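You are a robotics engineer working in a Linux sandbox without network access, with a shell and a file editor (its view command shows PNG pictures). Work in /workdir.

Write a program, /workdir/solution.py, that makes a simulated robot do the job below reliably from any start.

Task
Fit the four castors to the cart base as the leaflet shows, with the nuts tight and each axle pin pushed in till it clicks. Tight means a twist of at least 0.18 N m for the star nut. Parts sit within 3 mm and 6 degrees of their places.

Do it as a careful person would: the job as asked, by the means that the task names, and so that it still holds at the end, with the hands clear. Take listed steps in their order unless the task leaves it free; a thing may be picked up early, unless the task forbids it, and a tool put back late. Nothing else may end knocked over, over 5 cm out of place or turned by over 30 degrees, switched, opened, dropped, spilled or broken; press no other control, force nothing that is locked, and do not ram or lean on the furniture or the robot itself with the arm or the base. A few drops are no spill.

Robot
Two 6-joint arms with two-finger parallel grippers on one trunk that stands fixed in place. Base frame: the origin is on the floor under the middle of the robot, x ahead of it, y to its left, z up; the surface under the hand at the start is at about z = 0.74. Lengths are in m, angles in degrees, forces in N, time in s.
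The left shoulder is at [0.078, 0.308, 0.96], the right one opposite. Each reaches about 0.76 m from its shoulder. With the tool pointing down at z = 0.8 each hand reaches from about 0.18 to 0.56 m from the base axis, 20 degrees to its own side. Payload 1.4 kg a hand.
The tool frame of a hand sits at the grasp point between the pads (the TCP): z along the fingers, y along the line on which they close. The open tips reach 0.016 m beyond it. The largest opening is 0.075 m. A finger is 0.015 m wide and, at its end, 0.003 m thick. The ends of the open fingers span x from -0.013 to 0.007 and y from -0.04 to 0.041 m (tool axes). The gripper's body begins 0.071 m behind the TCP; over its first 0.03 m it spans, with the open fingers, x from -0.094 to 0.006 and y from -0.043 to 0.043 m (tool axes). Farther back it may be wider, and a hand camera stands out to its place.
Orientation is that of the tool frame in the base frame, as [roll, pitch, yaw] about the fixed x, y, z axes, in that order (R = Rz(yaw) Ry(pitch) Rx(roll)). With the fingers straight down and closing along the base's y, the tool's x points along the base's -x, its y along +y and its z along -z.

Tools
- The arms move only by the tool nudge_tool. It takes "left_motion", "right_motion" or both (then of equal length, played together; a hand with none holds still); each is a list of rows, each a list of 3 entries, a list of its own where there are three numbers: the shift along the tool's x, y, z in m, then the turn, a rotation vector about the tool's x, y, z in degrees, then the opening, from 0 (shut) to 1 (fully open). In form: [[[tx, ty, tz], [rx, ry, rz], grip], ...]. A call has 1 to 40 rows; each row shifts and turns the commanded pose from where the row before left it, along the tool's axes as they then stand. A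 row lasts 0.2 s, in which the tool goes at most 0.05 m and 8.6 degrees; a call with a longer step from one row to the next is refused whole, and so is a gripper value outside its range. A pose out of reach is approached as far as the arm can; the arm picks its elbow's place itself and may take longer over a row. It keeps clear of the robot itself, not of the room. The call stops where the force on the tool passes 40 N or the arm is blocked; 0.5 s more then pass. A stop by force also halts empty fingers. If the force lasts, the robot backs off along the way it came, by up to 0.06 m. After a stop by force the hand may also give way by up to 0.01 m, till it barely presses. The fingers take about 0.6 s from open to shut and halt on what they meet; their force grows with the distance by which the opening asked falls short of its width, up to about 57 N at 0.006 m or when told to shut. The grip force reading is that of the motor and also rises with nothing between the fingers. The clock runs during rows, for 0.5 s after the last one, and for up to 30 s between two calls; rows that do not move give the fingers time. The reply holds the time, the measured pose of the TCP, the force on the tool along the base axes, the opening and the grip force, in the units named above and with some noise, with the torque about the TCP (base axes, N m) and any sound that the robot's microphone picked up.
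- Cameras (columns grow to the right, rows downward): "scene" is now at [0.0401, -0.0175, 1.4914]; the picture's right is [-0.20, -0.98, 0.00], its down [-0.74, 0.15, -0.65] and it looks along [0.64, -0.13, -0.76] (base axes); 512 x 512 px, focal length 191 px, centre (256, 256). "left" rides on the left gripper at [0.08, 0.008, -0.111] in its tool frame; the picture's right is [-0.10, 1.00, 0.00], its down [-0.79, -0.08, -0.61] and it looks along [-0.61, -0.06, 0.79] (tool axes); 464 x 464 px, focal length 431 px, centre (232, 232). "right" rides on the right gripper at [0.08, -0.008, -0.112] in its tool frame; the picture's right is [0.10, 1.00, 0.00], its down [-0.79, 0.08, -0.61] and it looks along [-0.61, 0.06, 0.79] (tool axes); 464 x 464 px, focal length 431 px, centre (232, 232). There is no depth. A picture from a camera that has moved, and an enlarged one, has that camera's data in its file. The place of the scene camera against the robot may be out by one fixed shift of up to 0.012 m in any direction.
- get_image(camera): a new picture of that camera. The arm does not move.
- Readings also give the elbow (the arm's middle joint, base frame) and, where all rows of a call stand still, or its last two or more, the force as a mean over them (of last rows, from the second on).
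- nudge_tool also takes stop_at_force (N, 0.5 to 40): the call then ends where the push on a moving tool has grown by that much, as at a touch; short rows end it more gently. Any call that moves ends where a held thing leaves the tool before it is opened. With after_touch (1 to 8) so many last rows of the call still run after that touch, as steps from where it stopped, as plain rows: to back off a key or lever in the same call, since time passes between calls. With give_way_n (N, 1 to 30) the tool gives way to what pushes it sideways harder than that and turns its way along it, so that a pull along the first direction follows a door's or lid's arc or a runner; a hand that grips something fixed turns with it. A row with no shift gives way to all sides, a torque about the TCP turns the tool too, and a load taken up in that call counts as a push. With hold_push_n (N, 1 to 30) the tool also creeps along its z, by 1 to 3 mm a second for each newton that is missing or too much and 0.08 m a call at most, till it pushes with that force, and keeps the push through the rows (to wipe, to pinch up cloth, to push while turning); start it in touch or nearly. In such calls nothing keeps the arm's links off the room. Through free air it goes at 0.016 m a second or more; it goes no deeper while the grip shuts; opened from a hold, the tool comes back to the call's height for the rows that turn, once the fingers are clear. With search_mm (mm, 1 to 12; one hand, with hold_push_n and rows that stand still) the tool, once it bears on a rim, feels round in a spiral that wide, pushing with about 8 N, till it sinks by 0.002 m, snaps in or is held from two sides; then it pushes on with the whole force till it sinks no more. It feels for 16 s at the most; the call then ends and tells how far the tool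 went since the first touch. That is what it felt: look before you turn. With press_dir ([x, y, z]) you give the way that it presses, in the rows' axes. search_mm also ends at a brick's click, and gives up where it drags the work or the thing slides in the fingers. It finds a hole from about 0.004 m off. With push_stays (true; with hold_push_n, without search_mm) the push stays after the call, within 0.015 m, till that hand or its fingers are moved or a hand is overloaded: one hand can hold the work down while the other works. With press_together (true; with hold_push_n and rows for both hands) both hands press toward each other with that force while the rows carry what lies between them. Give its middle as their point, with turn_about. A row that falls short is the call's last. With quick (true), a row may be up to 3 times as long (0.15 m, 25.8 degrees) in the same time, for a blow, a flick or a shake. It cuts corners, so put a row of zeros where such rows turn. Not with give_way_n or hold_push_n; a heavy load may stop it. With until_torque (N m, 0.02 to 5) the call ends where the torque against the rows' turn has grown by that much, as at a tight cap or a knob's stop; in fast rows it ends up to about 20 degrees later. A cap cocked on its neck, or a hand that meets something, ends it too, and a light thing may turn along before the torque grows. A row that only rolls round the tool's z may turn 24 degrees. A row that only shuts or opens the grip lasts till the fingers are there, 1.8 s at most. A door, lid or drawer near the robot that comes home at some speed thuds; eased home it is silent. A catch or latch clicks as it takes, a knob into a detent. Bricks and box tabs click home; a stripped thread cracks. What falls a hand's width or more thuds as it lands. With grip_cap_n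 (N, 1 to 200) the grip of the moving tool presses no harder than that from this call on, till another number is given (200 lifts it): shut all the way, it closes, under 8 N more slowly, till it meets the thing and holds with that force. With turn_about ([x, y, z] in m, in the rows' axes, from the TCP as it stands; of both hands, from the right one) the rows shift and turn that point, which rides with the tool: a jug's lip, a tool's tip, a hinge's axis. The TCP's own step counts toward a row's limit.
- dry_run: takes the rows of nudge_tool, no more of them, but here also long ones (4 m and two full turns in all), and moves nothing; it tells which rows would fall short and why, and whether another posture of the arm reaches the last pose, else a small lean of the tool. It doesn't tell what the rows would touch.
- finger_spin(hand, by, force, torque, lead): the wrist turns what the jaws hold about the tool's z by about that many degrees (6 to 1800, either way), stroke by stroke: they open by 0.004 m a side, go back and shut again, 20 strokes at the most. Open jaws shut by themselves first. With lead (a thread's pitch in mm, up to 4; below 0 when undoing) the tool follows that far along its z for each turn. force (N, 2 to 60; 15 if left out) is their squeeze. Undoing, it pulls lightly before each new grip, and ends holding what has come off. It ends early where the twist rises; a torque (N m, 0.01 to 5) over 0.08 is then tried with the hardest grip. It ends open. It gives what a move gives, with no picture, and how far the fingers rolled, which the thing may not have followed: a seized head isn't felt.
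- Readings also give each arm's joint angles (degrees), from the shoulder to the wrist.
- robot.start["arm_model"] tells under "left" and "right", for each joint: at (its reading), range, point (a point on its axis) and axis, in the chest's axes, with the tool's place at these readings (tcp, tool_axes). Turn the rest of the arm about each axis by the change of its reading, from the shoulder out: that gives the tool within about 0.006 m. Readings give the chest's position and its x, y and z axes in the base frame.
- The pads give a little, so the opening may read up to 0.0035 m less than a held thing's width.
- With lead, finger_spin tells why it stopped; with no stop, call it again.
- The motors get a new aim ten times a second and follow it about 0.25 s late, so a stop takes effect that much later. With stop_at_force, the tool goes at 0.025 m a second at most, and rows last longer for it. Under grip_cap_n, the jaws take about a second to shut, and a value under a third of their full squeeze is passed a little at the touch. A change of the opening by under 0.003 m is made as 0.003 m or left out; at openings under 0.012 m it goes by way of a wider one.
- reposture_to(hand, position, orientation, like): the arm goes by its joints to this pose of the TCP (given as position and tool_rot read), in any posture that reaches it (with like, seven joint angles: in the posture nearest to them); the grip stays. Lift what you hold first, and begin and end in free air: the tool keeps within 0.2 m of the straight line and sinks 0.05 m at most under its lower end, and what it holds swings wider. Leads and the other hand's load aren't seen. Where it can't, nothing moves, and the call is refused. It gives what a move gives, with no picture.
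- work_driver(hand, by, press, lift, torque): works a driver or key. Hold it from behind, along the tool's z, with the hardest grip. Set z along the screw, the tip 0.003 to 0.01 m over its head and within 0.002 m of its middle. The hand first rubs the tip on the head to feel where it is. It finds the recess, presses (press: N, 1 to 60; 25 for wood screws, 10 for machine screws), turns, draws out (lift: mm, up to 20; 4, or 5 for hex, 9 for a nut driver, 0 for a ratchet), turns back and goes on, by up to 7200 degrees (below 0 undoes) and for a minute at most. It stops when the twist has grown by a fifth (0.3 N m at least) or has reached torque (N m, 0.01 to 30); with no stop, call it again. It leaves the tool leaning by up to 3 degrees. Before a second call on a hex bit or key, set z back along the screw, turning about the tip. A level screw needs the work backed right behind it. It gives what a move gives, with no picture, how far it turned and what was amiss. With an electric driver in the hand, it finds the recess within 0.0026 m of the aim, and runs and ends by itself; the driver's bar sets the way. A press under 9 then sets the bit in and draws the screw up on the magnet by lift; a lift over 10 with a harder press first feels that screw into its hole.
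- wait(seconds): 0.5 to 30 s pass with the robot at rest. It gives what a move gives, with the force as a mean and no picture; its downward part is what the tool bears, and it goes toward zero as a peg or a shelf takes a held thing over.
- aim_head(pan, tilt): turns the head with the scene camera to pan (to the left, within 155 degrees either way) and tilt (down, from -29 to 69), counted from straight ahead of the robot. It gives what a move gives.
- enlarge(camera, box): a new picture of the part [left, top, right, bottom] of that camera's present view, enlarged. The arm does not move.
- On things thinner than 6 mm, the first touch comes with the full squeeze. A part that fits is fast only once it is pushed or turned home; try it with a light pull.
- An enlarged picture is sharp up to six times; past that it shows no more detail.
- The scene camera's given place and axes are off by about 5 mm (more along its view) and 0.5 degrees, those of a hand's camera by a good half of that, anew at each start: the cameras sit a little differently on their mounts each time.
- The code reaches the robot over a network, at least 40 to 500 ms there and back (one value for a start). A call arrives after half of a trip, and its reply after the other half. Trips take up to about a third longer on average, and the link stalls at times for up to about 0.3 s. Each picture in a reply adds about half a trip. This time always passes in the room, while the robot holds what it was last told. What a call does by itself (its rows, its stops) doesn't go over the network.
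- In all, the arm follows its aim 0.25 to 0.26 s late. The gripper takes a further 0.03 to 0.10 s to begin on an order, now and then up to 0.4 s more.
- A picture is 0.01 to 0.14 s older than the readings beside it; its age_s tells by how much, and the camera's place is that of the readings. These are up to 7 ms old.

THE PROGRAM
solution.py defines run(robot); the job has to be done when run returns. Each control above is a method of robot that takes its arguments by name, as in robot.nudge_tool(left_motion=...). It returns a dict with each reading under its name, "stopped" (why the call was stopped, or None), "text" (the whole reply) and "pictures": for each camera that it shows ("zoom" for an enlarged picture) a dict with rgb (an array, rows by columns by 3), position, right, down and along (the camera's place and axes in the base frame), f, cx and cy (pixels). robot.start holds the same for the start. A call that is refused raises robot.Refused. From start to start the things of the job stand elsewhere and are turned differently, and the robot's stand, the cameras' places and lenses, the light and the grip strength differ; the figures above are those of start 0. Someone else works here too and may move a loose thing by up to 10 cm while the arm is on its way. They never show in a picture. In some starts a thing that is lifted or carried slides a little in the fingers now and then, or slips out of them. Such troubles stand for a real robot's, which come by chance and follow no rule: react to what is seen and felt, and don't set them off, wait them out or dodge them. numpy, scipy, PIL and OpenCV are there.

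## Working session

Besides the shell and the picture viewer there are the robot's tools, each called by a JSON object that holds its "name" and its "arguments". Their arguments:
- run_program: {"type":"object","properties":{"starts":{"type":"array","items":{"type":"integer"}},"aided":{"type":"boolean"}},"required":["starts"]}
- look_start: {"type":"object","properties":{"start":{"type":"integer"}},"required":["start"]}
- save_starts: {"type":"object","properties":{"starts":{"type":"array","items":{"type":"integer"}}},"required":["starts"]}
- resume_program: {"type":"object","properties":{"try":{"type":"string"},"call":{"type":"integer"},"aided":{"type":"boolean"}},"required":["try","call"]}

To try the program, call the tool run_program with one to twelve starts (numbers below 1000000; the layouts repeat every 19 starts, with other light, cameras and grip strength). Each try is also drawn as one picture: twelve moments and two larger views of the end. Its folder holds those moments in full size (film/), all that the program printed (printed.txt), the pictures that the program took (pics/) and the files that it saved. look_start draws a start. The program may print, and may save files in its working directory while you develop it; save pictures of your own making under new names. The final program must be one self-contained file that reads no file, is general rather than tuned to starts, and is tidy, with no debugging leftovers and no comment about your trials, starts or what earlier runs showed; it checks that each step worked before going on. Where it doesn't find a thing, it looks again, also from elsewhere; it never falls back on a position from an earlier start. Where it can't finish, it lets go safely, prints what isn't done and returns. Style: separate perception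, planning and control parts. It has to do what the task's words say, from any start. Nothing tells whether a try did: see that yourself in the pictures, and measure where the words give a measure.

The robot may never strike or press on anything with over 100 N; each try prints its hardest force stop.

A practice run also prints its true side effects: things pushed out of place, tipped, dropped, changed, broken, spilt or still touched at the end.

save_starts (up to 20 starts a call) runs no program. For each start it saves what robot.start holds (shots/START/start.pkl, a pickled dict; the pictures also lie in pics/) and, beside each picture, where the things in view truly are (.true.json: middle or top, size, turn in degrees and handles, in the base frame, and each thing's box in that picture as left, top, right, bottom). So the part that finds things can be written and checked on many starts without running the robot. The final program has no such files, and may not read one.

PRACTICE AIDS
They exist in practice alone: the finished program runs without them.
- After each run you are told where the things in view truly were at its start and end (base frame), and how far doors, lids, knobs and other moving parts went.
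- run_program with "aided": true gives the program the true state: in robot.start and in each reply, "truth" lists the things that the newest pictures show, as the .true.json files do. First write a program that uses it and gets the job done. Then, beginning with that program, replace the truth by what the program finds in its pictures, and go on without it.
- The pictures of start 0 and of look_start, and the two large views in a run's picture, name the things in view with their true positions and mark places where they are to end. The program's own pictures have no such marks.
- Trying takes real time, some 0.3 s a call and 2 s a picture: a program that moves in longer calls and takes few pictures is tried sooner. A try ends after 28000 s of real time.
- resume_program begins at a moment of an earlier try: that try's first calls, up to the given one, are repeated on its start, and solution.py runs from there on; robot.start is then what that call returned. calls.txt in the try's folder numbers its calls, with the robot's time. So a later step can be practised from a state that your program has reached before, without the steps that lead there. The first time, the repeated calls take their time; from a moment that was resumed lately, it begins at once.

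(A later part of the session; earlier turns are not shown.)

```bash
cd /workdir; cat src/p2_shapes.py
```

```text
# ---------------------------------------------------------------- models of the kit (drawn in mm)

ANY, DARK, RED, BLUE, GLOSSY = range(5)   # how a surface stands out from what lies behind it


def block(xs, ys, zs):
    return np.array([(x, y, z) for x in xs for y in ys for z in zs], float)


def lathe(profile, axis=2, centre=(0, 0, 0), sides=24):
    """Corners of a turned body; the profile lists (radius, place along the axis)."""
    a = np.arange(sides) * 2 * np.pi / sides
    rings = [np.c_[r * np.cos(a), r * np.sin(a), np.full(sides, h)] for r, h in profile]
    return np.roll(np.concatenate(rings), axis + 1, 1) + centre


class Solid:
    def __init__(self, corners):
        self.hull = ConvexHull(np.asarray(corners, float) * MM)
        self.corners = self.hull.points[self.hull.vertices]
        self.planes = np.unique(self.hull.equations.round(7), axis=0)
        self.centre = (self.corners.min(0) + self.corners.max(0)) / 2
        self.radius = np.linalg.norm(self.corners - self.centre, axis=1).max()

    def depth(self, P):
        return -(P @ self.planes[:, :3].T + self.planes[:, 3]).max(1)

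    def hides(self, eye, P, margin):
        """Which sight lines from the eye to the points P pass through the solid, grown by the margin."""
        a = self.planes[:, :3] @ eye + self.planes[:, 3] - margin
        b = P @ self.planes[:, :3].T + self.planes[:, 3] - margin
        t = a / np.where(a == b, 1e-12, a - b)
        enter = np.where(a > 0, np.where(b >= 0, 2, t), 0).max(1)
        return enter < np.where((a <= 0) & (b > 0), t, 1).min(1)


class Shape:
    """Convex solids, with points on their edges: place, direction, both face normals, tone, crease weight."""

    def __init__(self):
        self.solids, self.rows, self.owner = [], [], []

    def solid(self, corners, tone=ANY, step=2.5, crease=.5):
        solid = Solid(corners)
        hull, due = solid.hull, .5
        for i, face in enumerate(hull.simplices if tone is not None else []):
            for k, j in enumerate(hull.neighbors[i]):
                n, m = hull.equations[i, :3], hull.equations[j, :3]
                if j < i or n @ m > .99999:
                    continue
                a, b = hull.points[np.delete(face, k)]
                length = np.linalg.norm(b - a)
                count, due = divmod(due + length / (step * MM), 1)
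                for s in (np.arange(count) + .5) / max(count, 1):
                    self.rows.append(np.r_[a + s * (b - a), (b - a) / length, n, m, tone, crease * (n @ m < .8)])
                    self.owner.append(len(self.solids))
        self.solids.append(solid)
        return self

    def ring(self, centre, radius, axis, facing=1, count=12, weight=1.):
        """The rim of a hole or of a patch of colour on a flat face."""
        normal = np.eye(3)[axis] * facing
        for spoke in lathe([(1, 0)], axis, sides=count):
            self.rows.append(np.r_[(centre + radius * spoke) * MM, np.cross(normal, spoke), normal, normal, ANY, weight])
            self.owner.append(-1)
        return self

    def glossy_top(self):
        """Marks the rim of the top face, which is black from afar but may shine from near by."""
        for row in self.rows:
            row[12] = GLOSSY if max(row[8], row[11]) > .9 else row[12]
        return self

    def done(self, keep=None):
        rows, owner = np.reshape(self.rows, (-1, 14)), np.array(self.owner)
        for i, solid in enumerate(self.solids):
            free = (owner == i) | (owner < 0) | (solid.depth(rows[:, :3]) < -.05 * MM)
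            rows, owner = rows[free], owner[free]
        self.rows = rows[keep(rows[:, :3] / MM)] if keep else rows
        corners = np.concatenate([s.corners for s in self.solids])
        self.corners = corners[ConvexHull(corners).vertices]
        self.centre = (corners.min(0) + corners.max(0)) / 2
        self.radius = np.linalg.norm(corners - self.centre, axis=1).max()
        return self

    def outline(self, eye):
        """Edge points that face the eye: place, direction, inward direction, tone and weight."""
        P, D, n, m = self.rows[:, :12].reshape(-1, 4, 3).transpose(1, 0, 2)
        front, other = ((eye - P) * n).sum(1) > 0, ((eye - P) * m).sum(1) > 0
        rim = front != other
        weight = np.where(rim, 1, front * self.rows[:, 13])
        rows = np.c_[P, D, -n - m, self.rows[:, 12] * rim, weight][weight > 0]
        for solid in self.solids:
            rows = rows[~solid.hides(eye, rows[:, :3], -.15 * MM)]
        return rows


BOARD_HALF, BOARD_THICK = np.array([.1764, .4415]), .009
BASE_HALF, BASE_TOP = np.array([.102, .152]), .0255
STUD, PEG = np.array([78, 67]), np.array([78, 127])
STUD_TOP, PEG_TOP = 49, 37
PAD_THICK, PLATE_THICK = 8, 3.8
FORK_HOLES, AXLE = (-35, 25), np.array([25, 0, 35])
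CHEEK, CATCH = 14.1, 17.3
PIN_HEAD, PIN_SHAFT = 13.3, 27.2
STEPS = ("pad", "fork", "nut", "wheel", "pin")


def bevelled(x, y, bottom, top, bevel):
    return np.r_[block((-x, x), (-y, y), (bottom + bevel, top - bevel)),
                 block((bevel - x, x - bevel), (bevel - y, y - bevel), (bottom, top))]


def board_shape():
    x, y = BOARD_HALF / MM
    return (Shape().solid(block((-x, x), (-y, y), (-9, -4)), step=10, crease=0)
            .solid(block((5.5 - x, x - 5.5), (5.5 - y, y - 5.5), (-.5, 0)), step=10, crease=1)
            .done(lambda P: np.abs(P[:, 2] + .3) > .25))


def base_shape():
    top = BASE_TOP / MM
    shape = Shape().solid(bevelled(*BASE_HALF / MM, 0, top, 1), step=6, crease=0)
    for corner in block((1, -1), (1, -1), (0,)):
        for place, height, tip in ((STUD, STUD_TOP, 1.75), (PEG, PEG_TOP, 2.25)):
            shape.solid(lathe([(2.9, top), (2.9, height - 2), (tip, height)], 2, np.r_[place, 0] * corner, 16), step=2, crease=0)
    return shape.done()


def pad_shape():
    shape = Shape().solid(bevelled(52, 25, 0, PAD_THICK, .75), DARK, 3, 0)
    for x in (-30, 30):
        shape.ring((x, 0, PAD_THICK), 3.75, 2)
    return shape.done()


def fork_shape():
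    shape = Shape().solid(block((-52, 52), (-18, 18), (0, PLATE_THICK)))
    cheek = [(25 + side * half, z) for side in (1, -1) for half, z in ((22.5, PLATE_THICK), (22.5, 5.5), (9.6, 43.9))]
    for side in (1, -1):
        shape.solid([(x, side * y, z) for x, z in cheek for y in (10.9, CHEEK)], step=3)
    shape.ring(AXLE + (0, CHEEK, 0), 3.1, 1, 1, 8).ring(AXLE + (0, -10.9, 0), 3.1, 1, 1, 8).ring(AXLE + (0, 10.9, 0), 3.1, 1, -1, 8)
    shape.solid(lathe([(6.8, -CHEEK), (6.8, -CATCH)], 1, AXLE, 16), DARK, crease=0)
    for x in (10.3, 39.6):
        shape.solid(block((x - 1.5, x + 1.5), (-11, 11), (PLATE_THICK, 10.3)), None)
    for x in FORK_HOLES:
        shape.ring((x, 0, PLATE_THICK), 3.3, 2)
    return shape.done()


def nut_shape():
    shape = Shape().solid(lathe([(11.9, 6), (11.9, 16)]), DARK, 1.5, .3).solid(lathe([(8, 0), (8, 6)]), DARK, 2, 0)
    for lobe in lathe([(9.5, 0)], sides=6):
        shape.solid(lathe([(4.5, 6), (4.5, 16)], 2, lobe, 12), DARK, 1.5, .3)
    return shape.glossy_top().ring((0, 0, 16), 3.2, 2, 1, 10).ring((0, 0, 0), 3.2, 2, -1, 10).done()


def wheel_shape():
    shape = Shape().solid(lathe([(24.9, -10), (26.9, -6.9), (26.9, 6.9), (24.9, 10)], 1, sides=40), BLUE, 3, 0)
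    for side in (1, -1):
        shape.ring((0, 10 * side, 0), 19, 1, side, 36).ring((0, 10 * side, 0), 3.8, 1, side, 10)
    return shape.done()


def pin_shape():
    return (Shape().solid(lathe([(7, -PIN_HEAD), (7, 0)], 0), RED, 1.5, 0)
            .solid(lathe([(2.93, 0), (2.93, 23.3), (1.5, PIN_SHAFT)], 0, sides=16), step=2, crease=0).done())


def cradle_shape():
    return Shape().solid(block((-22, 22), (-14, 14), (0, 8)), None).done()


def rest_shape():
    return (Shape().solid(block((-14, -8), (-9, 9), (0, 7)), None)
            .solid(block((11, 23), (-7, 7), (0, 11)), None)
            .solid(block((11, 23), (4, 7), (11, 15)), None).solid(block((11, 23), (-7, -4), (11, 15)), None).done())


FINGER = np.array([   # z, x of the straight edge, x of the flared edge, inner face, outer face
    (16, 6.7, -3.85, 0, 2.7), (14, 6.6, -5.7, .2, 2.9), (6, 6.6, -14.9, .1, 4.7), (-7, 6, -26.3, .8, 7.3),
    (-24, 6.9, -41, 1.8, 12.8), (-38, 6.6, -60, 2, 21), (-48, 6.6, -96, 3, 28), (-71, 6.6, -98, 3, 28)])


def finger_shape(side):
    shape = Shape()
    for rows in (FINGER[:4], FINGER[3:6], FINGER[5:]):
        corners = [(x, side * y, z) for z, front, back, inner, outer in rows
                   for x, y in ((front, inner), (front, outer), (back, inner), (back, inner + 2))]
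        shape.solid(corners, DARK, 1.5, 0)
    return shape.done(lambda P: P[:, 2] > -23)


SHAPES = dict(board=board_shape(), base=base_shape(), pad=pad_shape(), fork=fork_shape(), nut=nut_shape(),
              wheel=wheel_shape(), pin=pin_shape(), cradle=cradle_shape(), rest=rest_shape())

HALF_TURNS = {axis: pose(turn(axis, np.pi)) for axis in "xyz"}
SYMMETRY = dict(   # the half turns that leave a thing as it is, and the axis about which any turn serves as well
    board=("z", None), base=("z", None), pad=("z", None), fork=("", None), nut=("", "z"), wheel=("z", "y"), pin=("", "x"))


def likenesses(kind, steps=24):
    flips, axis = SYMMETRY[kind]
    spins = pose(turn(axis, np.arange(steps) * 2 * np.pi / steps)) if axis else np.eye(4)[None]
    return np.concatenate([spins] + [HALF_TURNS[flip] @ spins for flip in flips])


def nearest_like(kind, goal, T):
    """Of the poses that serve as well as the goal, the one that is turned least from T."""
    flips, axis = SYMMETRY[kind]
    options = [goal] + [goal @ HALF_TURNS[flip] for flip in flips]
    if axis:
        j, k = ("xyz".index(axis) + np.array([1, 2])) % 3
        offsets = [inv(G) @ T for G in options]
        options = [G @ pose(turn(axis, np.arctan2(D[k, j] - D[j, k], D[j, j] + D[k, k]))) for G, D in zip(options, offsets)]
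    return max(options, key=lambda G: np.trace(G[:3, :3].T @ T[:3, :3]))


def alike(kind, A, B):
    """Whether a plan for a thing at one pose still serves with the thing at the other."""
    change = difference(nearest_like(kind, A, B), B)
    return np.linalg.norm(change[:3]) < .01 and np.linalg.norm(change[3:]) < 10 * DEG


class Site:
    """The place of one part on the base, or on the fork that has been fitted there."""

    def __init__(self, kind, corner, carrier, mm, yaw=0., under=None):
        self.kind, self.corner, self.carrier, self.under = kind, corner, carrier, under
        self.part, self.done, self.checked = None, False, False
        self.local = pose(turn("z", yaw * DEG), np.array(mm) * MM)

    @property
    def parent(self):
        return self.carrier.part if isinstance(self.carrier, Site) else self.carrier

    @property
    def T(self):
        return (self.parent or self.carrier).T @ self.local

    def misfit(self, T):
        """Shift in the site's axes, and turn, by which a part at T is out of place."""
        D = inv(nearest_like(self.kind, self.T, T)) @ T
        return apply(inv(self.T), T[:3, 3]), np.linalg.norm(log_rot(D[:3, :3]))


def leaflet_sites(base):
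    """All sites in the leaflet's order of steps. Cheeks face outward; a pin goes in opposite the catch."""
    sites, top = [], BASE_TOP / MM
    for corner in ((1, 1), (1, -1), (-1, 1), (-1, -1)):
        (x, y), side = STUD * corner, corner[1]
        pad = Site("pad", corner, base, (x, side * (STUD[1] + PEG[1]) / 2, top), 90)
        fork = Site("fork", corner, base, (x, y - side * FORK_HOLES[0], top + PAD_THICK), 90 * side, under=pad)
        sites += [pad, fork, Site("nut", corner, base, (x, y, top + PAD_THICK + PLATE_THICK), under=fork),
                  Site("wheel", corner, fork, AXLE), Site("pin", corner, fork, AXLE + (0, CHEEK, 0), -90)]
    return sorted(sites, key=lambda site: STEPS.index(site.kind))
```

```bash
cd /workdir; ls runs/023_start110 runs/023_start110/film | head -50; cat src/p5_plan.py
```

```text
runs/023_start110:
calls.txt
film.png
fits
log.txt
printed.txt
solution.py
state_0047.pkl
state_0125.pkl
state_0166.pkl
state_0210.pkl
state_0281.pkl
state_0354.pkl
state_0394.pkl
state_0452.pkl
state_0548.pkl
state_0701.pkl
state_0844.pkl
state_0964.pkl
state_1104.pkl
state_1149.pkl
state_1224.pkl
state_1269.pkl
state_1321.pkl
state_1516.pkl
state_1573.pkl
state_1660.pkl
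state_1848.pkl


# ---------------------------------------------------------------- planning: room for the hand

def hand_points():
    """Points on the gripper in the tool's axes, and the side with which each moves as the fingers open."""
    points = []
    for z in (16, 14, 10, 6, 0, -7, -15, -24, -31, -38, -48, -71):
        front, back, inner, outer = (np.interp(-z, -FINGER[:, 0], column) for column in FINGER[:, 1:].T)
        for x in np.linspace(back, front, int((front - back) / (7 if z > -20 else 16)) + 2):
            points += [(x, side * y, z, side) for side in (1, -1) for y in (inner, outer)]
    body = np.r_[block((-94, -44, 6), (-45, 0, 45), (-71, -101)), block((-80, -10), (-35, 35), (-135, -170)),
                 block((20, 35, 50, 65), (-8, 8), (-113,))]
    points = np.r_[points, np.c_[body, np.zeros(len(body))]]
    return points[:, :3] * MM, points[:, 3]


HAND_POINTS, HAND_SIDES = hand_points()
CAMERA_POINTS = block((-12, 0, 12), (-12, 12), (-24, -12, 0)) * MM   # the housing, in the camera's axes


class Terrain:
    """The height of whatever stands on the table."""
    CELL, ORIGIN, SIZE = 1.5 * MM, np.array([.1, -.8]), (560, 1070)

    def __init__(self, world, without=()):
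        board = world.board.T
        self.heights, self.grown = np.full(self.SIZE, board[2, 3] - BOARD_THICK, np.float32), {}
        x, y = (self.ORIGIN[k] + self.CELL * np.arange(self.SIZE[k]) - board[k, 3] for k in (0, 1))
        self.heights[np.ix_(x > LEAFLET_X, np.abs(y - world.leaflet) < LEAFLET_HALF)] += .3
        self.heights[:, np.abs(y) > WALL] += .3
        for thing in world.standing() + world.holders:
            for solid in thing.shape.solids if thing not in without else []:
                self.add(solid, thing.T)

    def cells(self, P):
        return np.clip(np.rint((P[..., :2] - self.ORIGIN) / self.CELL).astype(int), 0, np.array(self.SIZE) - 1)

    def add(self, solid, T):
        cells = self.cells(apply(T, solid.corners))
        (i, j), (k, m) = cells.min(0), cells.max(0) + 1
        x, y = np.meshgrid(self.ORIGIN[0] + self.CELL * np.arange(i, k), self.ORIGIN[1] + self.CELL * np.arange(j, m), indexing="ij")
        top, bottom = np.full(x.shape, np.inf), np.full(x.shape, -np.inf)
        for a, b, c, d in solid.planes @ inv(T):
            z = -(a * x + b * y + d - .4 * self.CELL * np.hypot(a, b)) / (c if abs(c) > 1e-6 else 1e-6)
            top, bottom = (np.minimum(top, z), bottom) if c > -1e-6 else (top, np.maximum(bottom, z))
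        patch = self.heights[i:k, j:m]
        patch[:] = np.where(top > bottom, np.maximum(patch, top), patch)

    def headroom(self, poses, points, margin):
        """For each pose, the least height of the points over anything within the margin beside them."""
        reach = int(round(margin / self.CELL))
        if reach not in self.grown:
            self.grown[reach] = cv2.dilate(self.heights, cv2.getStructuringElement(cv2.MORPH_ELLIPSE, (2 * reach + 1,) * 2))
        P = apply(poses, points)
        cells = self.cells(P)
        return (P[..., 2] - self.grown[reach][cells[..., 0], cells[..., 1]]).min(-1)


# ---------------------------------------------------------------- planning: grips

UP = np.array([0, 0, 1.])


class Grip:
    """A way to hold a part: the tool's pose in the part's axes, with the width held and a cost."""

    def __init__(self, centre, across, reach, tilt, width, cost=0., leans=(), spare=16):
        y, centre = np.array(across, float), np.array(centre) * MM
        R = np.c_[np.cross(UP, y), y, -UP]
        outline = np.r_[FINGER[5::-1, [1, 0]], FINGER[:6, [2, 0]]] * MM
        side, depth = (outline @ turn("y", -tilt * DEG)[::2, ::2].T).T
        tip, level = depth.argmax(), depth.max() - reach * MM
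        middle = (np.interp(level, depth[:tip + 1], side[:tip + 1]) + np.interp(-level, -depth[tip:], side[tip:])) / 2
        self.T = pose(R @ turn("y", -tilt * DEG), centre - R @ (middle, 0, level))
        self.width, self.cost, self.tilt, self.key = width * MM, cost, tilt, (width, tilt // 12)
        self.opening, self.gaps = min(width + spare, 74) * MM, (width + np.array([-4.5, 2 if width > 20 else .5])) * MM
        self.leant = [(np.eye(4), 0.)] + [(shift(*centre) @ pose(exp_rot(R[:, 0] * lean * side * DEG)) @ shift(*-centre), .5 + lean / 8)
                                          for lean in leans for side in (1, -1)]

    def holds(self, gap):
        return self.gaps[0] < gap < self.gaps[1]

    def closed(self, gap):
        """This grip once the fingers have halted at the gap."""
        grip = copy(self)
        grip.gaps = max(gap - 4.5 * MM, gap / 2), np.inf
        return grip

    def as_held(self, part):
        """This grip as it has turned out, with the part where it is seen in the fingers."""
        grip = copy(self)
        grip.T, grip.cost = inv(part.local), 0.
        return grip


GRIPS = dict(
    pad=[Grip((x, 0, 5), (0, 1, 0), 3.5, tilt, 50, abs(tilt - 10) / 30 + abs(x) / 60)
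         for x in (0, -20, 20) for tilt in (-10, 0, 10, 20, 30, 40)],
    fork=[Grip((x, 0, 16), (0, -1, 0), 7, tilt, 28.2, abs(tilt) / 30, (8, 14, 20) if tilt <= 0 else (), 19)
          for x, tilt in ((9.5, -20), (9, -10), (6.5, 0), (4, 10))]
    + [Grip((25, -1.6, 35), (0, side, 0), 8, tilt, 31.4, 1.5 + abs(tilt - 15) / 30, (8, 14, 20))
       for side in (1, -1) for tilt in (0, 15, 30)],
    nut=[Grip((0, 0, 11), (0, 1, 0), 6.5, tilt, 26.5, abs(tilt) / 25, (8, 15)) for tilt in (-30, -15, 0, 15, 25, 35, 42, 50)],
    wheel=[Grip((0, 0, 0), (1, 0, 0), 9, tilt, 53.8, abs(tilt - 15) / 30) for tilt in (-45, -15, 0, 15, 25, 35, 45)],
    pin=[Grip((-7.3, 0, 0), (0, side, 0), 3.7, tilt, 14, abs(tilt - 10) / 30)
         for side in (1, -1) for tilt in (-40, -15, 0, 10, 20, 30, 40, 50)])
PINCHES = dict(   # where a part can be pinched however it lies: place, axis, width and the opening to come with
    pad=[((0, 0, 4), 1, 50, 70), ((0, 0, 4), 2, 8, 36)],
    fork=[((25, -1.6, 35), 1, 31.4, 54), ((-30, 0, 2), 1, 36, 54), ((-30, 0, 2), 2, 3.8, 30)],
    nut=[((0, 0, 11), 1, 26.5, 42), ((0, 0, 8), 2, 16, 42)],
    wheel=[((0, 0, 0), 0, 53.8, 74), ((0, 0, 0), 1, 20, 60)],
    pin=[((-7, 0, 0), 1, 14, 32)])
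PIN_PROUD, NUT_PROUD = 10 * MM, 6.4 * MM   # pins and nuts are let go this far from home, then squeezed in or run down
GATES = dict(   # how far from where it is let go a part first meets what it goes onto
    pad=STUD_TOP * MM - BASE_TOP, fork=(STUD_TOP - PAD_THICK) * MM - BASE_TOP, wheel=36 * MM,
    nut=(STUD_TOP - PAD_THICK - PLATE_THICK) * MM - BASE_TOP - NUT_PROUD, pin=PIN_SHAFT * MM - PIN_PROUD)
RUN_UP = 26 * MM                           # the joints' friction settles over this much of a straight approach
NUT_TURNS = [Grip((0, 0, 11), (0, 1, 0), 3.5, tilt, 26.5, abs(tilt - 15) / 15) for tilt in (0, 8, 15, 22, 30)]
SQUEEZES = [Grip(AXLE + (0, (CHEEK + PIN_HEAD - CATCH) / 2, 0), (0, side, 0), 7, tilt, 58, abs(tilt - 10) / 30)
            for side in (1, -1) for tilt in (-15, 0, 10, 20, 30, 40)]
PEG_GRIPS = {(x, y): [Grip((x * PEG[0], y * PEG[1], PEG_TOP - 5), (y, 0, 0), 4.5, tilt, 5.8, abs(tilt - 20) / 30)
                      for tilt in (10, 20, 30)] for x in (1, -1) for y in (1, -1)}


ATTITUDES = hanging(0, np.arange(-42, 55, 6)[:, None] * DEG, np.arange(-45, 46, 15) * DEG).reshape(-1, 3, 3)
SETTLES = dict(pad=25, fork=45, nut=22, wheel=8, pin=25)   # let go within so many degrees of upright, a part ends upright


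def tipped(kind, ups, rest=UPRIGHT):
    """By how many degrees a part is off one of its rests, given the way up in its own axes."""
    return np.arccos((ups @ (rest @ likenesses(kind, 72)[:, :3, :3])[:, 2].T).max(-1).clip(-1, 1)) / DEG


def settling(kind, ups):
    """The cost of letting a part go with these ways up: by how far it has to fall, and how it then lies."""
    rests = [R for R, _, _ in ALL_RESTS[kind] if kind != "wheel" or R[2, 1] in (0, 1)]
    return np.min([3 * (tipped(kind, ups, R) / (25 if k else SETTLES[kind])) ** 2 + tipped(kind, R[2]) / 9 + 3 * (k > 0)
                   for k, R in enumerate(rests)], 0)


def way_out(T):
    """The direction nearest to straight up in which open fingers leave what lies between them."""
    up = UP - T[..., 2, 1, None] * T[..., :3, 1]
    return up / np.linalg.norm(up, axis=-1, keepdims=True)


def backed(T, distance, direction=None):
    return pose(T[..., :3, :3], T[..., :3, 3] + distance * (way_out(T) if direction is None else np.asarray(direction)))


def way_in(site):
    """The direction from which a part comes to its site."""
    return -site.T[:3, 0] if site.kind == "pin" else UP


def release_pose(site):
    return backed(site.T, dict(pin=PIN_PROUD, nut=NUT_PROUD).get(site.kind, 0), way_in(site))


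# ---------------------------------------------------------------- planning: which hand takes a part where

class Pick:
    """How a part is taken up: the hand, the grip, and the tool's pose in the part's axes before and after it closes."""

    def __init__(self, hand, grip, before, after):
        self.hand, self.grip, self.before, self.after = hand, grip, before, after


class Drop:
    """Where a held part goes next, with the tool's pose in its axes there; final if that is its site."""

    def __init__(self, goal, tool, final=False):
        self.goal, self.tool, self.final = goal, tool, final

    def tool_pose(self, part, place):
        """The tool's pose at which the held part is at a place, as near to the planned pose as may be."""
        return nearest_like(part.kind, place, place @ self.tool @ part.local) @ inv(part.local)


class Planner:
    CARRY = 6.   # the cost of one more carry

    def __init__(self, world):
        self.world, self.failures = world, Counter()

    def cloud(self, hand, gap):
        """Points on a hand and its camera, in the tool's axes."""
        return np.r_[HAND_POINTS + np.outer(HAND_SIDES, (0, gap / 2, 0)), apply(self.world.cameras[hand].local, CAMERA_POINTS)]

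    def strain(self, hand, poses, rise=.03):
        """How awkward tool poses are for an arm, there and a little higher; infinite if out of reach."""
        tool = self.world.tools[hand]
        wrist = apply(poses, -tool.chain.TCP - (0, 0, tool.chain.WRIST))[..., 1] - self.world.board.T[1, 3]
        total = np.where(np.abs(wrist) < WALL - .04, 0, np.inf)
        for height, share in ((0, 1.), (rise, .5)):
            q = tool.chain.inverse(backed(poses, height, UP)) - tool.offset
            slack = tool.chain.slack(q) / DEG
            total = total + np.where(slack > 3 * share, share * (np.maximum(14 - slack, 0) / 8) ** 2, np.inf)
        return total + (np.maximum(50 * DEG - q[..., 2], 0) / (30 * DEG)) ** 2 + (q[..., 4] / (45 * DEG)) ** 2

    def rate(self, hand, poses, gap, terrain):
        """The cost of having the tool at each of the poses, with the fingers open by the gap."""
        cost = np.full(poses.shape[:-2], np.inf)
        steep = (poses[..., 2, 2] < -.45) & (np.abs(poses[..., 2, 1]) < .8)
        cost[steep] = self.strain(hand, poses[steep]) + 2 * poses[steep][:, 2, 1] ** 2
        cloud = self.cloud(hand, gap)
        for margin, penalty in ((1.5 * MM, np.inf), (4.5 * MM, 1.5), (9 * MM, .5)):
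            left = np.isfinite(cost)
            cost[left] += np.where(terrain.headroom(poses[left], cloud, margin) > .7 * MM, 0, penalty)
        return cost

    def options(self, kind, grips, hands, places, terrain, extra=lambda *_: 0):
        """For each hand, grip and pose of the part: the least cost, and the tool's pose in the part's axes."""
        likes = likenesses(kind, 72 if len(places) == 1 else 24)
        costs = np.zeros((len(hands), len(grips), len(places)))
        tools = np.zeros(costs.shape + (4, 4))
        for (h, hand), (g, grip) in product(enumerate(hands), enumerate(grips)):
            poses = np.array(places)[:, None] @ likes @ grip.T
            cost = self.rate(hand, poses, grip.opening, terrain) + extra(hand, grip, poses)
            costs[h, g], tools[h, g] = cost.min(1) + grip.cost / 2, likes[cost.argmin(1)] @ grip.T
        return costs, tools

    def arrivals(self, site, grips, hands, terrain):
        def extra(hand, grip, poses):
            if site.kind == "pin":
                return self.rate(hand, backed(poses, GATES["pin"] + RUN_UP, way_in(site)), grip.width, terrain) / 3
            return np.where(poses[..., 2, 2] < -.8, 0, self.CARRY)

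        return self.options(site.kind, grips, hands, [release_pose(site)], terrain, extra)

    def free_places(self, part, axes, terrain):
        """Poses with the given axes in which a part can be put down, on the base or on the board."""
        world = self.world
        spots = [apply(world.base.T, (x, y, 0)) for x, y in ((0, 0), (-.04, 0), (.04, 0), (0, .05), (0, -.05), (0, .1), (0, -.1))]
        spots += world.grid((-.13, -.07, 0), (-.39, -.35, .26, .36))
        places = np.concatenate([world.lying(part.kind, axes, spot) for spot in spots])
        places = places[np.ptp(world.support(apply(places, part.shape.corners[::2])), axis=1) < MM]
        return places[terrain.headroom(places, part.shape.rows[::3, :3], 12 * MM) > -1.5 * MM]

    def onward(self, stops, site, terrain):
        """The cost of getting a part from each of the stopovers to a site."""
        between = self.options(site.kind, GRIPS[site.kind], HANDS, stops, terrain)[0]
        end = self.arrivals(site, GRIPS[site.kind], HANDS, terrain)[0]
        to_go = np.full(len(stops), np.inf)
        for _ in range(3):
            rest = np.minimum(end, (between + to_go).min(2, keepdims=True))
            to_go = self.CARRY + (between + rest).min((0, 1))
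        return to_go

    def carries(self, part, site, grips, hands, terrain, so_far=0., direct=True):
        """For each hand, grip and place to leave a part, its site first: the cost to the site, the tool's pose; and the places."""
        places = [release_pose(site)]
        costs, tools = self.arrivals(site, grips, hands, terrain)
        costs = costs + so_far + (0 if direct else np.inf)
        if costs.min() > self.CARRY:
            period = dict(nut=15, pad=180, wheel=180).get(part.kind, 360)
            stops = list(self.free_places(part, turn("z", np.arange(0, period, 15) * DEG), terrain))
            if stops:
                here, there = self.options(part.kind, grips, hands, stops, terrain)
                costs = np.concatenate([costs, so_far + here + self.onward(stops, site, terrain)], 2)
                places, tools = places + stops, np.concatenate([tools, there], 2)
        return costs, tools, places

    def pick(self, part, site, without=()):
        """How to take up a part for the cheapest way to a site; None if there is none."""
        terrain, grips, likes = Terrain(self.world, [part, *without]), GRIPS[part.kind], likenesses(part.kind, 72)
        costs, picks = np.zeros((len(HANDS), len(grips), 1)), {}
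        for (h, hand), (g, grip) in product(enumerate(HANDS), enumerate(grips)):
            tools = np.array([likes @ lean @ grip.T for lean, _ in grip.leant])
            cost = self.rate(hand, part.T @ tools, grip.opening, terrain) + [[extra] for _, extra in grip.leant]
            at = np.unravel_index(cost.argmin(), cost.shape)
            costs[h, g] = cost[at] + grip.cost / 2 + self.failures[part, grip.key]
            picks[h, g] = Pick(hand, grip, tools[at], likes[at[1]] @ grip.T)
        if costs.min() < 2 * self.CARRY:
            total = self.carries(part, site, grips, HANDS, terrain, costs)[0]
            if np.isfinite(total.min()):
                h, g, n = np.unravel_index(total.argmin(), total.shape)
                DEBUG("pick", part.kind, part.middle, site.corner, "start %.1f total %.1f" % (costs[h, g, 0], total.min()), HANDS[h], "grip", g, grips[g].tilt, n)
                return picks[h, g]

    def grab(self, part, without=()):
        """How to take up a part anyhow, so that it can be laid down better; None if it is out of reach."""
        terrain, best = Terrain(self.world, without), (np.inf, None)
        spins, tilts = pose(turn("z", np.arange(72) * 5 * DEG)), [*range(-30, 45, 8), 45, 48, 51, 54]
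        awkward = 4 * (ATTITUDES[:, 2, 2] + 1) + 4 * ATTITUDES[:, 2, 1] ** 2
        for (centre, axis, width, opening), tilt, reach, short in product(PINCHES[part.kind], tilts, (3, 6.5), (0, 4)):
            grip = Grip((-short, 0, 0), (0, 1, 0), reach, tilt, width, 0, (7, 14), opening - width)
            about, axes = shift(*apply(part.T, np.array(centre) * MM)), (part.T @ likenesses(part.kind, 72))[:, :3, axis]
            poses = np.array([about @ spins @ lean @ grip.T for lean, _ in grip.leant])
            along = poses[..., :3, 1] @ axes.T
            askew = np.arccos(np.abs(along).max(-1).clip(max=1)) / DEG
            square = askew < 32
            ups = np.einsum("nij,kj->nki", (inv(part.T) @ poses[square])[:, :3, :3], ATTITUDES[:, 2])
            outlook = (settling(part.kind, ups) + awkward).min(1)
            for hand in HANDS:
                cost = np.full(askew.shape, np.inf)
                cost[square] = self.rate(hand, poses[square], grip.opening, terrain) + outlook
                cost += (askew / 12) ** 2 + abs(tilt - 10) / 15 + short / 4 + (6.5 - reach) / 3 + self.failures[part, grip.key]
                at = np.unravel_index(cost.argmin(), cost.shape)
                if cost[at] < best[0]:
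                    k = np.abs(along[at]).argmax()
                    squared = about @ pose(exp_rot(np.cross(axes[k] * np.sign(along[at][k]), poses[at][:3, 1]))) @ inv(about) @ part.T
                    grip.gaps = np.array([.6 * width, opening - 6]) * MM
                    best = cost[at], Pick(hand, grip, inv(part.T) @ poses[at], inv(squared) @ poses[at]), askew[at], at[0], reach, short
        DEBUG("grab", part.kind, part.middle, "%.1f" % best[0], best[1] and (best[1].hand, best[1].grip.tilt, best[1].grip.width), np.array(best[2:]))
        return best[1]

    def drop(self, part, site, hand, grip, direct):
        """The next place of a held part on its cheapest way to a site; None if there is none."""
        costs, tools, places = self.carries(part, site, [grip.as_held(part)], [hand], Terrain(self.world), direct=direct)
        n = costs.argmin()
        DEBUG("drop", part.kind, "%.1f" % costs.min(), n, places[n][:2, 3])
        return Drop(places[n], tools[0, 0, n], n == 0) if np.isfinite(costs.min()) else None

    def unload(self, part, hand, grip):
        """A free place for a held part, in a pose in which it stays put and is as near upright as may be."""
        terrain, best = Terrain(self.world), (np.inf, None)
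        attitudes, lifts = ATTITUDES @ part.local[:3, :3], np.array([0, 6, 15])[:, None] * MM
        for least, axes in sorted(zip(settling(part.kind, attitudes[:, 2]), attitudes), key=lambda a: a[0]):
            if least < best[0]:
                places = backed(self.free_places(part, turn("z", np.arange(0, 360, 30) * DEG) @ axes, terrain), lifts[..., None], UP)
                cost = least + self.rate(hand, places @ inv(part.local), grip.opening, terrain) + lifts / MM
                if cost.size and cost.min() < best[0]:
                    best = cost.min(), places[np.unravel_index(cost.argmin(), cost.shape)]
        if best[1] is None:
            raise Trouble("there is no place to put the %s down" % part.kind)
        DEBUG("unload %.1f" % best[0], best[1][:3, 3], tipped(part.kind, best[1][2, :3]), (best[1] @ inv(part.local))[2, :3])
        return Drop(best[1], inv(part.local))

    def blocker(self, part):
        """How to take up a loose neighbour without which a part could be taken: the neighbour and the pick, or None."""
        loose = [p for p in self.world.loose() if p is not part and np.linalg.norm(p.middle - part.middle) < .22]
        loose.sort(key=lambda p: np.linalg.norm(p.middle - part.middle))
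        for group in [g for count in (1, 2) for g in combinations(loose[:4], count)] + [loose]:
            if self.grab(part, group):
                return next(((p, pick) for p in sorted(group, key=lambda p: p.middle[0]) for pick in [self.grab(p)] if pick), None)

    def arc(self, site):
        """The hand and grip that turn a nut best, and the nut's first and last heading in a clockwise stroke."""
        terrain, best = Terrain(self.world, [site.part]), (np.inf,)
        angles = -np.arange(72) * 10 * DEG
        for hand, grip in product(HANDS, NUT_TURNS):
            poses = site.T @ pose(turn("z", angles)) @ grip.T
            cost = np.maximum(*(self.rate(hand, backed(poses, up, UP), grip.opening, terrain) for up in (-2 * MM, NUT_PROUD)))
            for first, steps in product(range(36), range(4, 19)):
                run = cost[first:first + steps + 3]
                total = 54 / steps + run.mean() + run.max() / 2 + grip.cost
                best = (total, hand, grip, angles[first], angles[first + steps]) if total < best[0] else best
        if not np.isfinite(best[0]):
            raise Trouble("no hand can turn the nut")
        DEBUG("arc %.1f" % best[0], best[1], best[2].tilt, np.array(best[3:]) / DEG)
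        return best[1:]

    def choose(self, T, grips, hands=HANDS, without=()):
        """The best of the hands, and the best of the grips on a thing at T."""
        terrain, local = Terrain(self.world, without), np.array([grip.T for grip in grips])
        costs = np.array([self.rate(hand, T @ local, grips[0].opening, terrain) + [grip.cost for grip in grips] for hand in hands])
        if not np.isfinite(costs.min()):
            raise Trouble("no hand reaches there")
        h, g = np.unravel_index(costs.argmin(), costs.shape)
        return hands[h], grips[g]

    def base_handles(self):
        """A grip for each hand on the near peg at its side of the base."""
        base = self.world.base
        places = {corner: apply(base.T, np.r_[PEG * corner, 0] * MM) for corner in PEG_GRIPS}
        return dict(self.choose(base.T, PEG_GRIPS[min(places, key=lambda c: places[c][0] - side * places[c][1])], [hand])
                    for hand, side in zip(HANDS, (1, -1)))

    def sweep(self, part, gap):
        """How to rake a part nearer with the open fingertips: the hand, their pose behind it, and the way they go."""
        world, best = self.world, (np.inf,)
        terrain, others = Terrain(world), Terrain(world, [part])
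        middle = np.r_[part.middle[:2], max(world.support(part.middle), world.board.T[2, 3]) + 2 * MM]
        outline = part.shape.rows[::3, :3]
        for hand in HANDS:
            radial = heading(middle - world.tools[hand].chain.root)
            for aside in np.arange(-30, 31, 10) * DEG:
                outward = turn("z", radial + aside)[:, 0]
                free = others.headroom(backed(part.T, -np.arange(1, 16)[:, None] * .01, outward), outline, 3 * MM) > -2 * MM
                length = .01 * np.argmin(np.r_[free, False])
                tilts = np.arange(10, 53, 3)[:, None] * DEG
                R = hanging(radial + aside, tilts)
                beyond = np.arange(0, .08, .003)[:, None]
                poses = pose(R, middle + beyond * outward - R @ (FINGER[0, [1, 3, 0]] * MM))
                cost = self.rate(hand, poses, gap, terrain) + 3 * tilts + 20 * beyond[:, 0] + 2 * abs(aside) - 40 * min(length, .1)
                at = np.unravel_index(cost.argmin(), cost.shape)
                if length > .015 and cost[at] < best[0]:
                    best = cost[at], hand, poses[at], -outward * (length + .004)
        if not np.isfinite(best[0]):
            return None
        return best[1:]

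    def vantage(self, point, part=None, distances=(.18, .22, .26, .3, .34, .38)):
        """A hand, and a pose for it from which its camera has a clear view of a point or of a part there."""
        world, terrain, choices = self.world, Terrain(self.world), []
        for hand, aside, tilt in product(HANDS, (0, -25, 25, -50, 50), (-15, 0, 15, 28)):
            mount = world.cameras[hand].local
            R = hanging(heading(point - world.tools[hand].chain.root) + aside * DEG, tilt * DEG)
            sight = R @ mount[:3, :3] @ (0, -.2, 1)
            poses = pose(R, point - np.outer(distances, sight) - R @ mount[:3, 3])
            cost = self.rate(hand, backed(poses, -.02, UP), .07, terrain) + 20 * np.array(distances) + abs(aside) / 50 + abs(tilt) / 30
            choices.append((cost.min() + 5 * bool(world.held(hand)), hand, poses[cost.argmin()]))
        choices = [c for c in sorted(choices, key=lambda c: c[0])[:10] if np.isfinite(c[0])]
        if not choices:
            raise Trouble("no hand can look there")
        return min(choices, key=lambda c: c[0] - (8 * world.share_in_sight(*c[1:], part) if part else 0))[1:]

    def base_cost(self, T):
        """How hard the worst stud of a base at T is to reach with an upright tool, through a quarter turn."""
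        studs = apply(T, block((STUD[0], -STUD[0]), (STUD[1], -STUD[1]), (STUD_TOP,)) * MM)
        poses = pose(hanging(np.arange(-180, 180, 15) * DEG)[None], studs[:, None])
        return np.min([np.sort(self.strain(hand, poses, .02), 1)[:, 2] for hand in HANDS], 0).clip(max=50).max()

    def base_goal(self):
        """A pose for the base from which the hands reach all four corners, with its near studs over the board."""
        world, base = self.world, self.world.base
        terrain = Terrain(world, [base] + [p for p in world.parts if p.parent is not world.board])
        now = inv(world.board.T) @ base.T
        rim, best = base.shape.rows[base.shape.rows[:, 2] < 2 * MM, :3], []
        for x in np.arange(STUD[0] * MM - BOARD_HALF[0] + .002, now[0, 3] + .02, .01):
            for y in now[1, 3] + np.arange(-.06, .061, .01):
                T = nearest_like("base", world.board.T @ shift(x, y), base.T)
                if terrain.headroom(T, rim, 14 * MM) > -2 * MM:
                    best.append((self.base_cost(T) + 15 * abs(y - now[1, 3]) + 5 * abs(x - now[0, 3]), T))
        return min(best, key=lambda b: b[0])[1] if best else base.T

    def way(self, hand, goal, gap, clear=.035):
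        """Tool poses from where a hand is to the goal, passing over everything with what it holds."""
        tool, held = self.world.tools[hand], self.world.held(hand)
        cloud = np.r_[self.cloud(hand, gap), apply(held.local, held.shape.rows[::2, :3])] if held else self.cloud(hand, gap)
        poses = tool.chain.between(tool.T, goal, np.linspace(0, 1, 41))
        needed = poses[:, 2, 3] + clear - np.maximum(Terrain(self.world).headroom(poses, cloud, .016), -.1)
        along = np.r_[0, np.cumsum(np.linalg.norm(np.diff(poses[:, :2, 3], axis=0), axis=1) + .002)]
        poses[:, 2, 3] = np.maximum(poses[:, 2, 3], (needed - .35 * np.abs(along - along[:, None])).max(1))
        return posesls: cannot access 'runs/023_start110/film': No such file or directory
```

```bash
cd /workdir; python3 - <<'P'
from PIL import Image
im=Image.open('runs/023_start110/film.png');print(im.size)
im.resize((im.size[0]*900//im.size[0],im.size[1]*900//im.size[0])).save('pics/m.png')
P
```

```text
(1280, 1000)
```

View /workdir/pics/m.png

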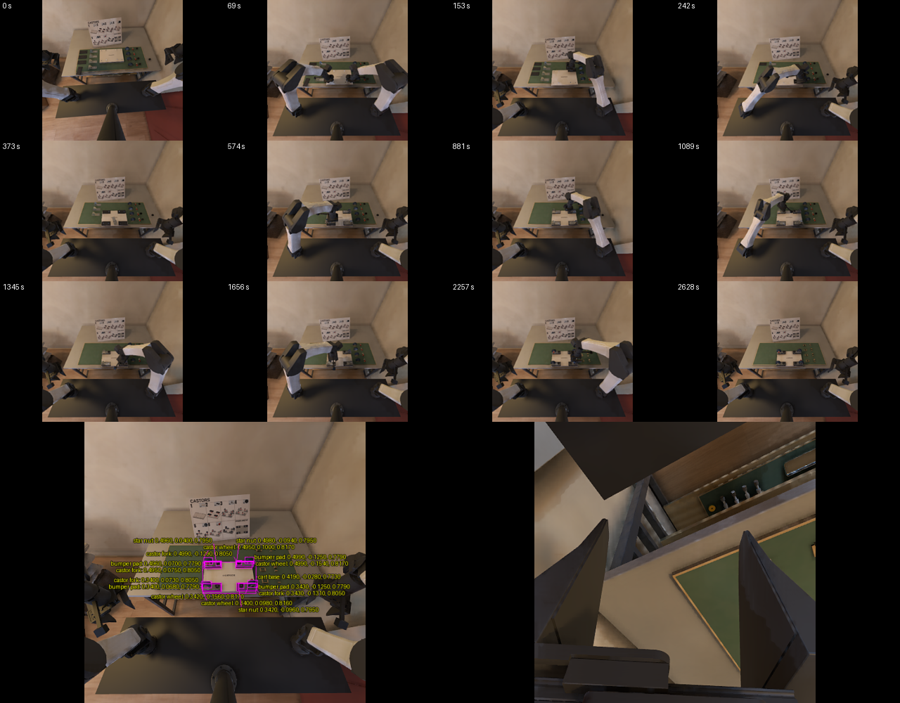

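```bash
cd /workdir; for s in 110 111 112 113 114 115 116 117 118 120 121; do echo == $s $(tail -1 runs/024_start$s/printed.txt | cut -c1-100); grep -E "TROUBLE|FAILED" runs/024_start$s/log.txt | awk '{n=$1; $1=""; a[$0]=a[$0] n} END{for(k in a) print k, substr(a[k],1,90)}'; done; cat dev/rec.py; cat src/p6_arm.py
```

```text
== 110 pad:+ fork:+ nut:+ wheel:+ pin:+ 33 trials 1188 calls 4127 s
== 111 pad:+ fork:+ nut:+ wheel:+ pin:+ 20 trials 1012 calls 3860 s
 TROUBLE the pad had to be checked [150]
== 112 pad:+ fork:+ nut:+ wheel:+ pin:- 35 trials 1159 calls 4204 s
 TROUBLE things look different from near by [862]
 TROUBLE the hand was stopped on its way [865]
== 113 pad:+ fork:+ nut:+ wheel:+ pin:+ 27 trials 1181 calls 3858 s
 TROUBLE the hand was stopped as it rose [102]
 TROUBLE the hand was stopped on its way [130]
 TROUBLE the fork slipped out [103][131]
 TROUBLE the fork is no longer where it was [111]
== 114 pad:+ fork:+ nut:+ wheel:+ pin:- 28 trials 1093 calls 4204 s
== 115 pad:+ fork:+ nut:+ wheel:+ pin:+ 23 trials 1039 calls 3881 s
 TROUBLE the fingers did not get hold of the fork [130]
 TROUBLE the fingers did not get hold of the pin [358]
== 116 pad:+ fork:+ nut:+ wheel:+ pin:- 39 trials 1272 calls 4205 s
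== 117 pad:+ fork:+ nut:+ wheel:+ pin:+ 21 trials 913 calls 3889 s
== 118 pad:+ fork:+ nut:+ wheel:+ pin:- 23 trials 930 calls 4201 s
 TROUBLE the hand was stopped on its way [749]
== 120 pad:+ fork:+ nut:+ wheel:+ pin:- 30 trials 1079 calls 4212 s
 TROUBLE the fingers did not get hold of the wheel [298]
== 121 pad:+ fork:+ nut:+ wheel:+ pin:+ 29 trials 1047 calls 4110 s


# ---- development only
import pickle, time, sys
np.set_printoptions(precision=2, suppress=True, linewidth=200)
CAP=[2700,7500]
class Rec:
    def __init__(s, robot):
        s._r = robot; s.start = robot.start; s.Refused = robot.Refused
        s.f = open('calls.pkl', 'wb'); s.n = s.chunk = 0; s.t0 = time.time()
        s._put('start', {}, robot.start)
    def _put(s, name, kw, r):
        r = dict(r)
        if r.get('pictures'):
            r['pictures'] = {k: dict(v, rgb=cv2.imencode('.png', np.ascontiguousarray(v['rgb']))[1].tobytes()) for k, v in r['pictures'].items()}
        if s.f.tell() > 3e7: s.chunk += 1; s.f.close(); s.f = open('calls%02d.pkl' % s.chunk, 'wb')
        pickle.dump((name, kw, r, time.time() - s.t0), s.f); s.f.flush()
    def __getattr__(s, name):
        fn = getattr(s._r, name)
        def call(**kw):
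            if s.n > CAP[0] or time.time() - s.t0 > CAP[1]: raise SystemError('cap')
            r = fn(**kw); s.n += 1; TRUTH['t'] = r.get('truth') or TRUTH.get('t'); s._put(name, kw, r); return r
        return call


# ---------------------------------------------------------------- control: one arm

def drive(motions, **options):
    """Plays the rows of one arm, or of both together; tells whether all of them ran."""
    robot, count = next((arm.robot, len(rows)) for arm, rows in motions.items())
    for first in range(0, count, 40):
        reply = robot.nudge_tool(**{arm.hand + "_motion": rows[first:first + 40] for arm, rows in motions.items()}, **options)
        stopped = reply["stopped"] or "now the measured" in reply["text"] or "out of reach" in reply["text"]
        for arm in motions:
            arm.note(reply)
            if stopped:
                arm.aim, arm.astray = arm.read, arm.astray or "until_torque" not in options
        HEARD(reply)
        if stopped:
            return False
    return True


class Arm:
    """Moves a tool to true poses, making up for the joints' offsets and friction."""
    FULL_GAP = .075
    STRIDE, TWIST = .035, 7.5 * DEG                    # the most that one row moves
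    STIFFNESS = np.array([80, 80, 80, 14, 10, 10])     # of the joints, in N m a radian

    def __init__(self, robot, hand, tool):
        self.robot, self.hand, self.tool, self.chain = robot, hand, tool, tool.chain
        self.note(robot.start)
        self.aim, self.opening = self.read, min(self.gap, self.FULL_GAP)
        self.grip, self.parked, self.astray = None, False, False

    def note(self, reply):
        self.read, self.gap = read_pose(reply, self.hand), reply[self.hand + "_finger_gap"]
        self.twist, self.text = reply[self.hand + "_wrist_torque"][2], reply["text"]
        self.tool.q, self.posture = self.chain.inverse(self.read), list(reply[self.hand + "_joint angles"])

    def resume(self):
        """After a stop it is not known what the joints are told; in free air, this tells them anew."""
        aim = self.chain.forward(self.joints(self.tool.T))
        angles = Rotation.from_matrix(aim[:3, :3]).as_euler("xyz", degrees=True)
        with suppress(self.robot.Refused):
            self.note(self.robot.reposture_to(hand=self.hand, position=aim[:3, 3].tolist(), orientation=angles.tolist(), like=self.posture))
            self.aim, self.astray = aim, False
            DEBUG("resumed", (self.chain.inverse(aim) - self.tool.q) / DEG)

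    def joints(self, T):
        """The readings at which the tool is truly at T, or as near as the joints allow."""
        return np.clip(self.chain.inverse(T, 9 * DEG) - self.tool.offset, self.chain.LOW + DEG, self.chain.HIGH - DEG)

    def rows(self, poses, openings=None):
        self.parked, rows = False, []
        for T, opening in zip(poses, [self.opening] * len(poses) if openings is None else openings):
            step = inv(self.aim) @ T
            rows.append([step[:3, 3].tolist(), (log_rot(step[:3, :3]) / DEG).tolist(), float(opening / self.FULL_GAP)])
            self.aim, self.opening = T, opening
        return rows

    def play(self, poses, openings=None, **options):
        """Commands a pose for each row; tells whether all rows ran."""
        return drive({self: self.rows(poses, openings)}, **options)

    def paced(self, start, joints, stride):
        """Evenly timed poses along a path of joint angles."""
        joints = np.r_[start[None], np.reshape(joints, (-1, 6))]
        poses = self.chain.forward(joints)
        steps = np.array([difference(a, b) for a, b in zip(poses[1:], poses)])
        time = np.r_[0, np.cumsum(np.maximum(np.linalg.norm(steps[:, :3], axis=1) / stride,
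                                             np.linalg.norm(steps[:, 3:], axis=1) / self.TWIST) + 1e-9)]
        ticks = np.linspace(0, time[-1], int(time[-1]) + 2)[1:]
        return list(self.chain.forward(np.array([np.interp(ticks, time, column) for column in joints.T]).T))

    def follow(self, *stretches, stride=STRIDE, **options):
        """Goes along each run of true poses in turn, pausing for a row between them."""
        rows, at = [], self.chain.inverse(self.aim)
        for poses in stretches:
            joints = self.joints(poses)
            rows += rows[-1:] + self.paced(at, joints, stride)
            at = joints[-1]
        return self.play(rows, **options)

    def slide(self, T, stride=STRIDE):
        """Goes straight to a pose near by."""
        return self.follow(line(self.tool.T, T), stride=stride)

    def set_gap(self, gap, rows=4):
        return self.play([self.aim] * rows, [min(gap, self.FULL_GAP)] * rows)

    def nudge(self, change):
        """Changes the commanded joint angles by a little."""
        aim = self.chain.inverse(self.aim)
        return self.play(self.paced(aim, aim + change, .008))

    def short_of(self, goal, direction):
        return (self.tool.T[:3, 3] - goal[:3, 3]) @ direction

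    def home_in(self, goal):
        for _ in range(4):
            if np.linalg.norm(difference(self.tool.T, goal) / spread(2, 3)) > 1:
                self.nudge(.8 * (self.joints(goal) - self.tool.q))

    def swing(self, poses, pause=0, stride=STRIDE, **options):
        """Goes along true poses, the first of which is where the tool is meant to be now, keeping the command's lead."""
        joints, aim = self.joints(poses), self.chain.inverse(self.aim)
        rows = self.paced(aim, joints[1:] + aim - joints[0], stride)
        return self.play(rows + rows[-1:] * pause, **options)

    def glide(self, goal, direction, start, end, step=4 * MM, lag=5 * MM):
        """Closes in on a goal along a line, from one distance to another, in short steps that each correct the last.

        Every joint keeps moving one way, so its friction stays the same. It ends early where the tool is
        held back by the lag. Gives the distance that is left."""
        distances = np.linspace(start, end, max(1, round(abs(start - end) / step)) + 1)
        wanted = self.joints(backed(goal, distances[:, None], direction))
        stuck, held_back = np.zeros(6), max(0, self.short_of(goal, direction) - start)
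        for k in range(1, len(distances)):
            before = self.tool.q
            error, ahead = wanted[k - 1] - before, wanted[k] - wanted[k - 1]
            still = np.abs(ahead) < .08 * DEG
            ran = self.nudge(ahead + np.where(still, .7, max(.35, .8 / k)) * error + stuck * still * np.sign(error) * .08 * DEG)
            error = wanted[k] - self.tool.q
            stuck = (np.abs(self.tool.q - before) < .07 * DEG) & (np.abs(error) > .08 * DEG)
            left = self.short_of(goal, direction)
            DEBUG("  glide %.1f left %.1f" % (distances[k] / MM, left / MM), difference(self.tool.T, backed(goal, left, direction)) / spread(1, 1))
            if not ran or left - distances[k] > lag + held_back:
                break
        return self.short_of(goal, direction)

    def feed(self, goal, direction, enough, feel, lag):
        """Feeds a held part on to a goal, with the command about the lag ahead of it at the most.

        Where the part is held back it is steered to each of the sideways offsets in turn. Ends with the push taken off."""
        across = np.linalg.svd(direction[None])[2][1:]
        asked, mark, aside, most = self.short_of(goal, direction), np.inf, np.zeros(2), lag + 8 * MM
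        for _ in range(len(feel) + 40):
            left = self.short_of(goal, direction)
            if left < mark - 3 * MM:
                mark, offsets = left, iter(feel)
            step = np.clip(min(asked, left + 2 * MM) - (left - lag), 0, 3 * MM)
            if left < enough and (left - asked > 2.5 * MM or left < -2 * MM):
                break
            held_back = step < MM
            aside, lag = (next(offsets, None), min(lag + .4 * MM, most)) if held_back else (.7 * aside, lag)
            if aside is None:
                break
            level = backed(shift(*aside @ across) @ goal, left, direction)
            here, ahead = self.joints(np.array([level, backed(level, -step, direction)]))
            asked = min(asked, left + 2 * MM) - step
            if not self.nudge((.9 if held_back else .4) * (here - self.tool.q) + ahead - here):
                return
            DEBUG("  feed %.1f left %.1f" % (asked / MM, self.short_of(goal, direction) / MM), aside / MM, difference(self.tool.T, backed(goal, self.short_of(goal, direction), direction)) / spread(1, 1))
        here, back = self.joints(np.array([self.tool.T, backed(self.tool.T, .8 * (self.short_of(goal, direction) - asked), direction)]))
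        self.nudge(back - here)

    def push(self, goal, direction, enough, lag, step, sways=np.eye(4)[None]):
        """Pushes a held part straight on to a goal, with the command the lag ahead of it at the most.

        Where the part is held back, the command leads in each joint by as much as that joint gives, so that the
        push stays straight. With each step the tool goes through the sways. Ends with the push taken off."""
        def level(ahead=0.):
            return backed(goal, self.short_of(goal, direction) - ahead, direction)

        left = asked = self.short_of(goal, direction)
        lead = self.chain.inverse(self.aim) - .7 * self.tool.q - .3 * self.joints(level())
        while left > enough and left - asked < lag - MM and asked > -lag:
            asked = max(min(asked, left) - step, left - lag)
            torques = direction @ self.chain.jacobian(self.tool.q)[:3]
            give = torques / self.STIFFNESS / (torques ** 2 / self.STIFFNESS).sum()
            straight = min(left - asked, 4 * MM)
            joints = lead + self.joints(sways @ level(straight)) - (left - asked - straight) * give
            if not self.play(self.paced(self.chain.inverse(self.aim), joints[0], .008) + list(self.chain.forward(joints[1:]))):
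                break
            left = self.short_of(goal, direction)
            lead += .5 * (len(sways) > 1) * (self.joints(level()) - self.tool.q)
            DEBUG("  push %.1f left %.1f" % (asked / MM, left / MM), difference(self.tool.T, level()) / spread(1, 1))
        else:
            self.nudge(lead + self.joints(level()) - self.chain.inverse(self.aim))
        return self.short_of(goal, direction)

    def seek(self, direction):
        """Has the robot feel for a hole with the tip of what is held, against the direction; tells whether it sank in."""
        if self.play([self.aim] * 5, hold_push_n=3, search_mm=4, press_dir=(-direction @ self.aim[:3, :3]).tolist()):
            self.play([backed(self.aim, creep, direction) for creep in (.015, .03)])
        self.aim, self.astray = self.read, True
        return "it sank" in self.text
```

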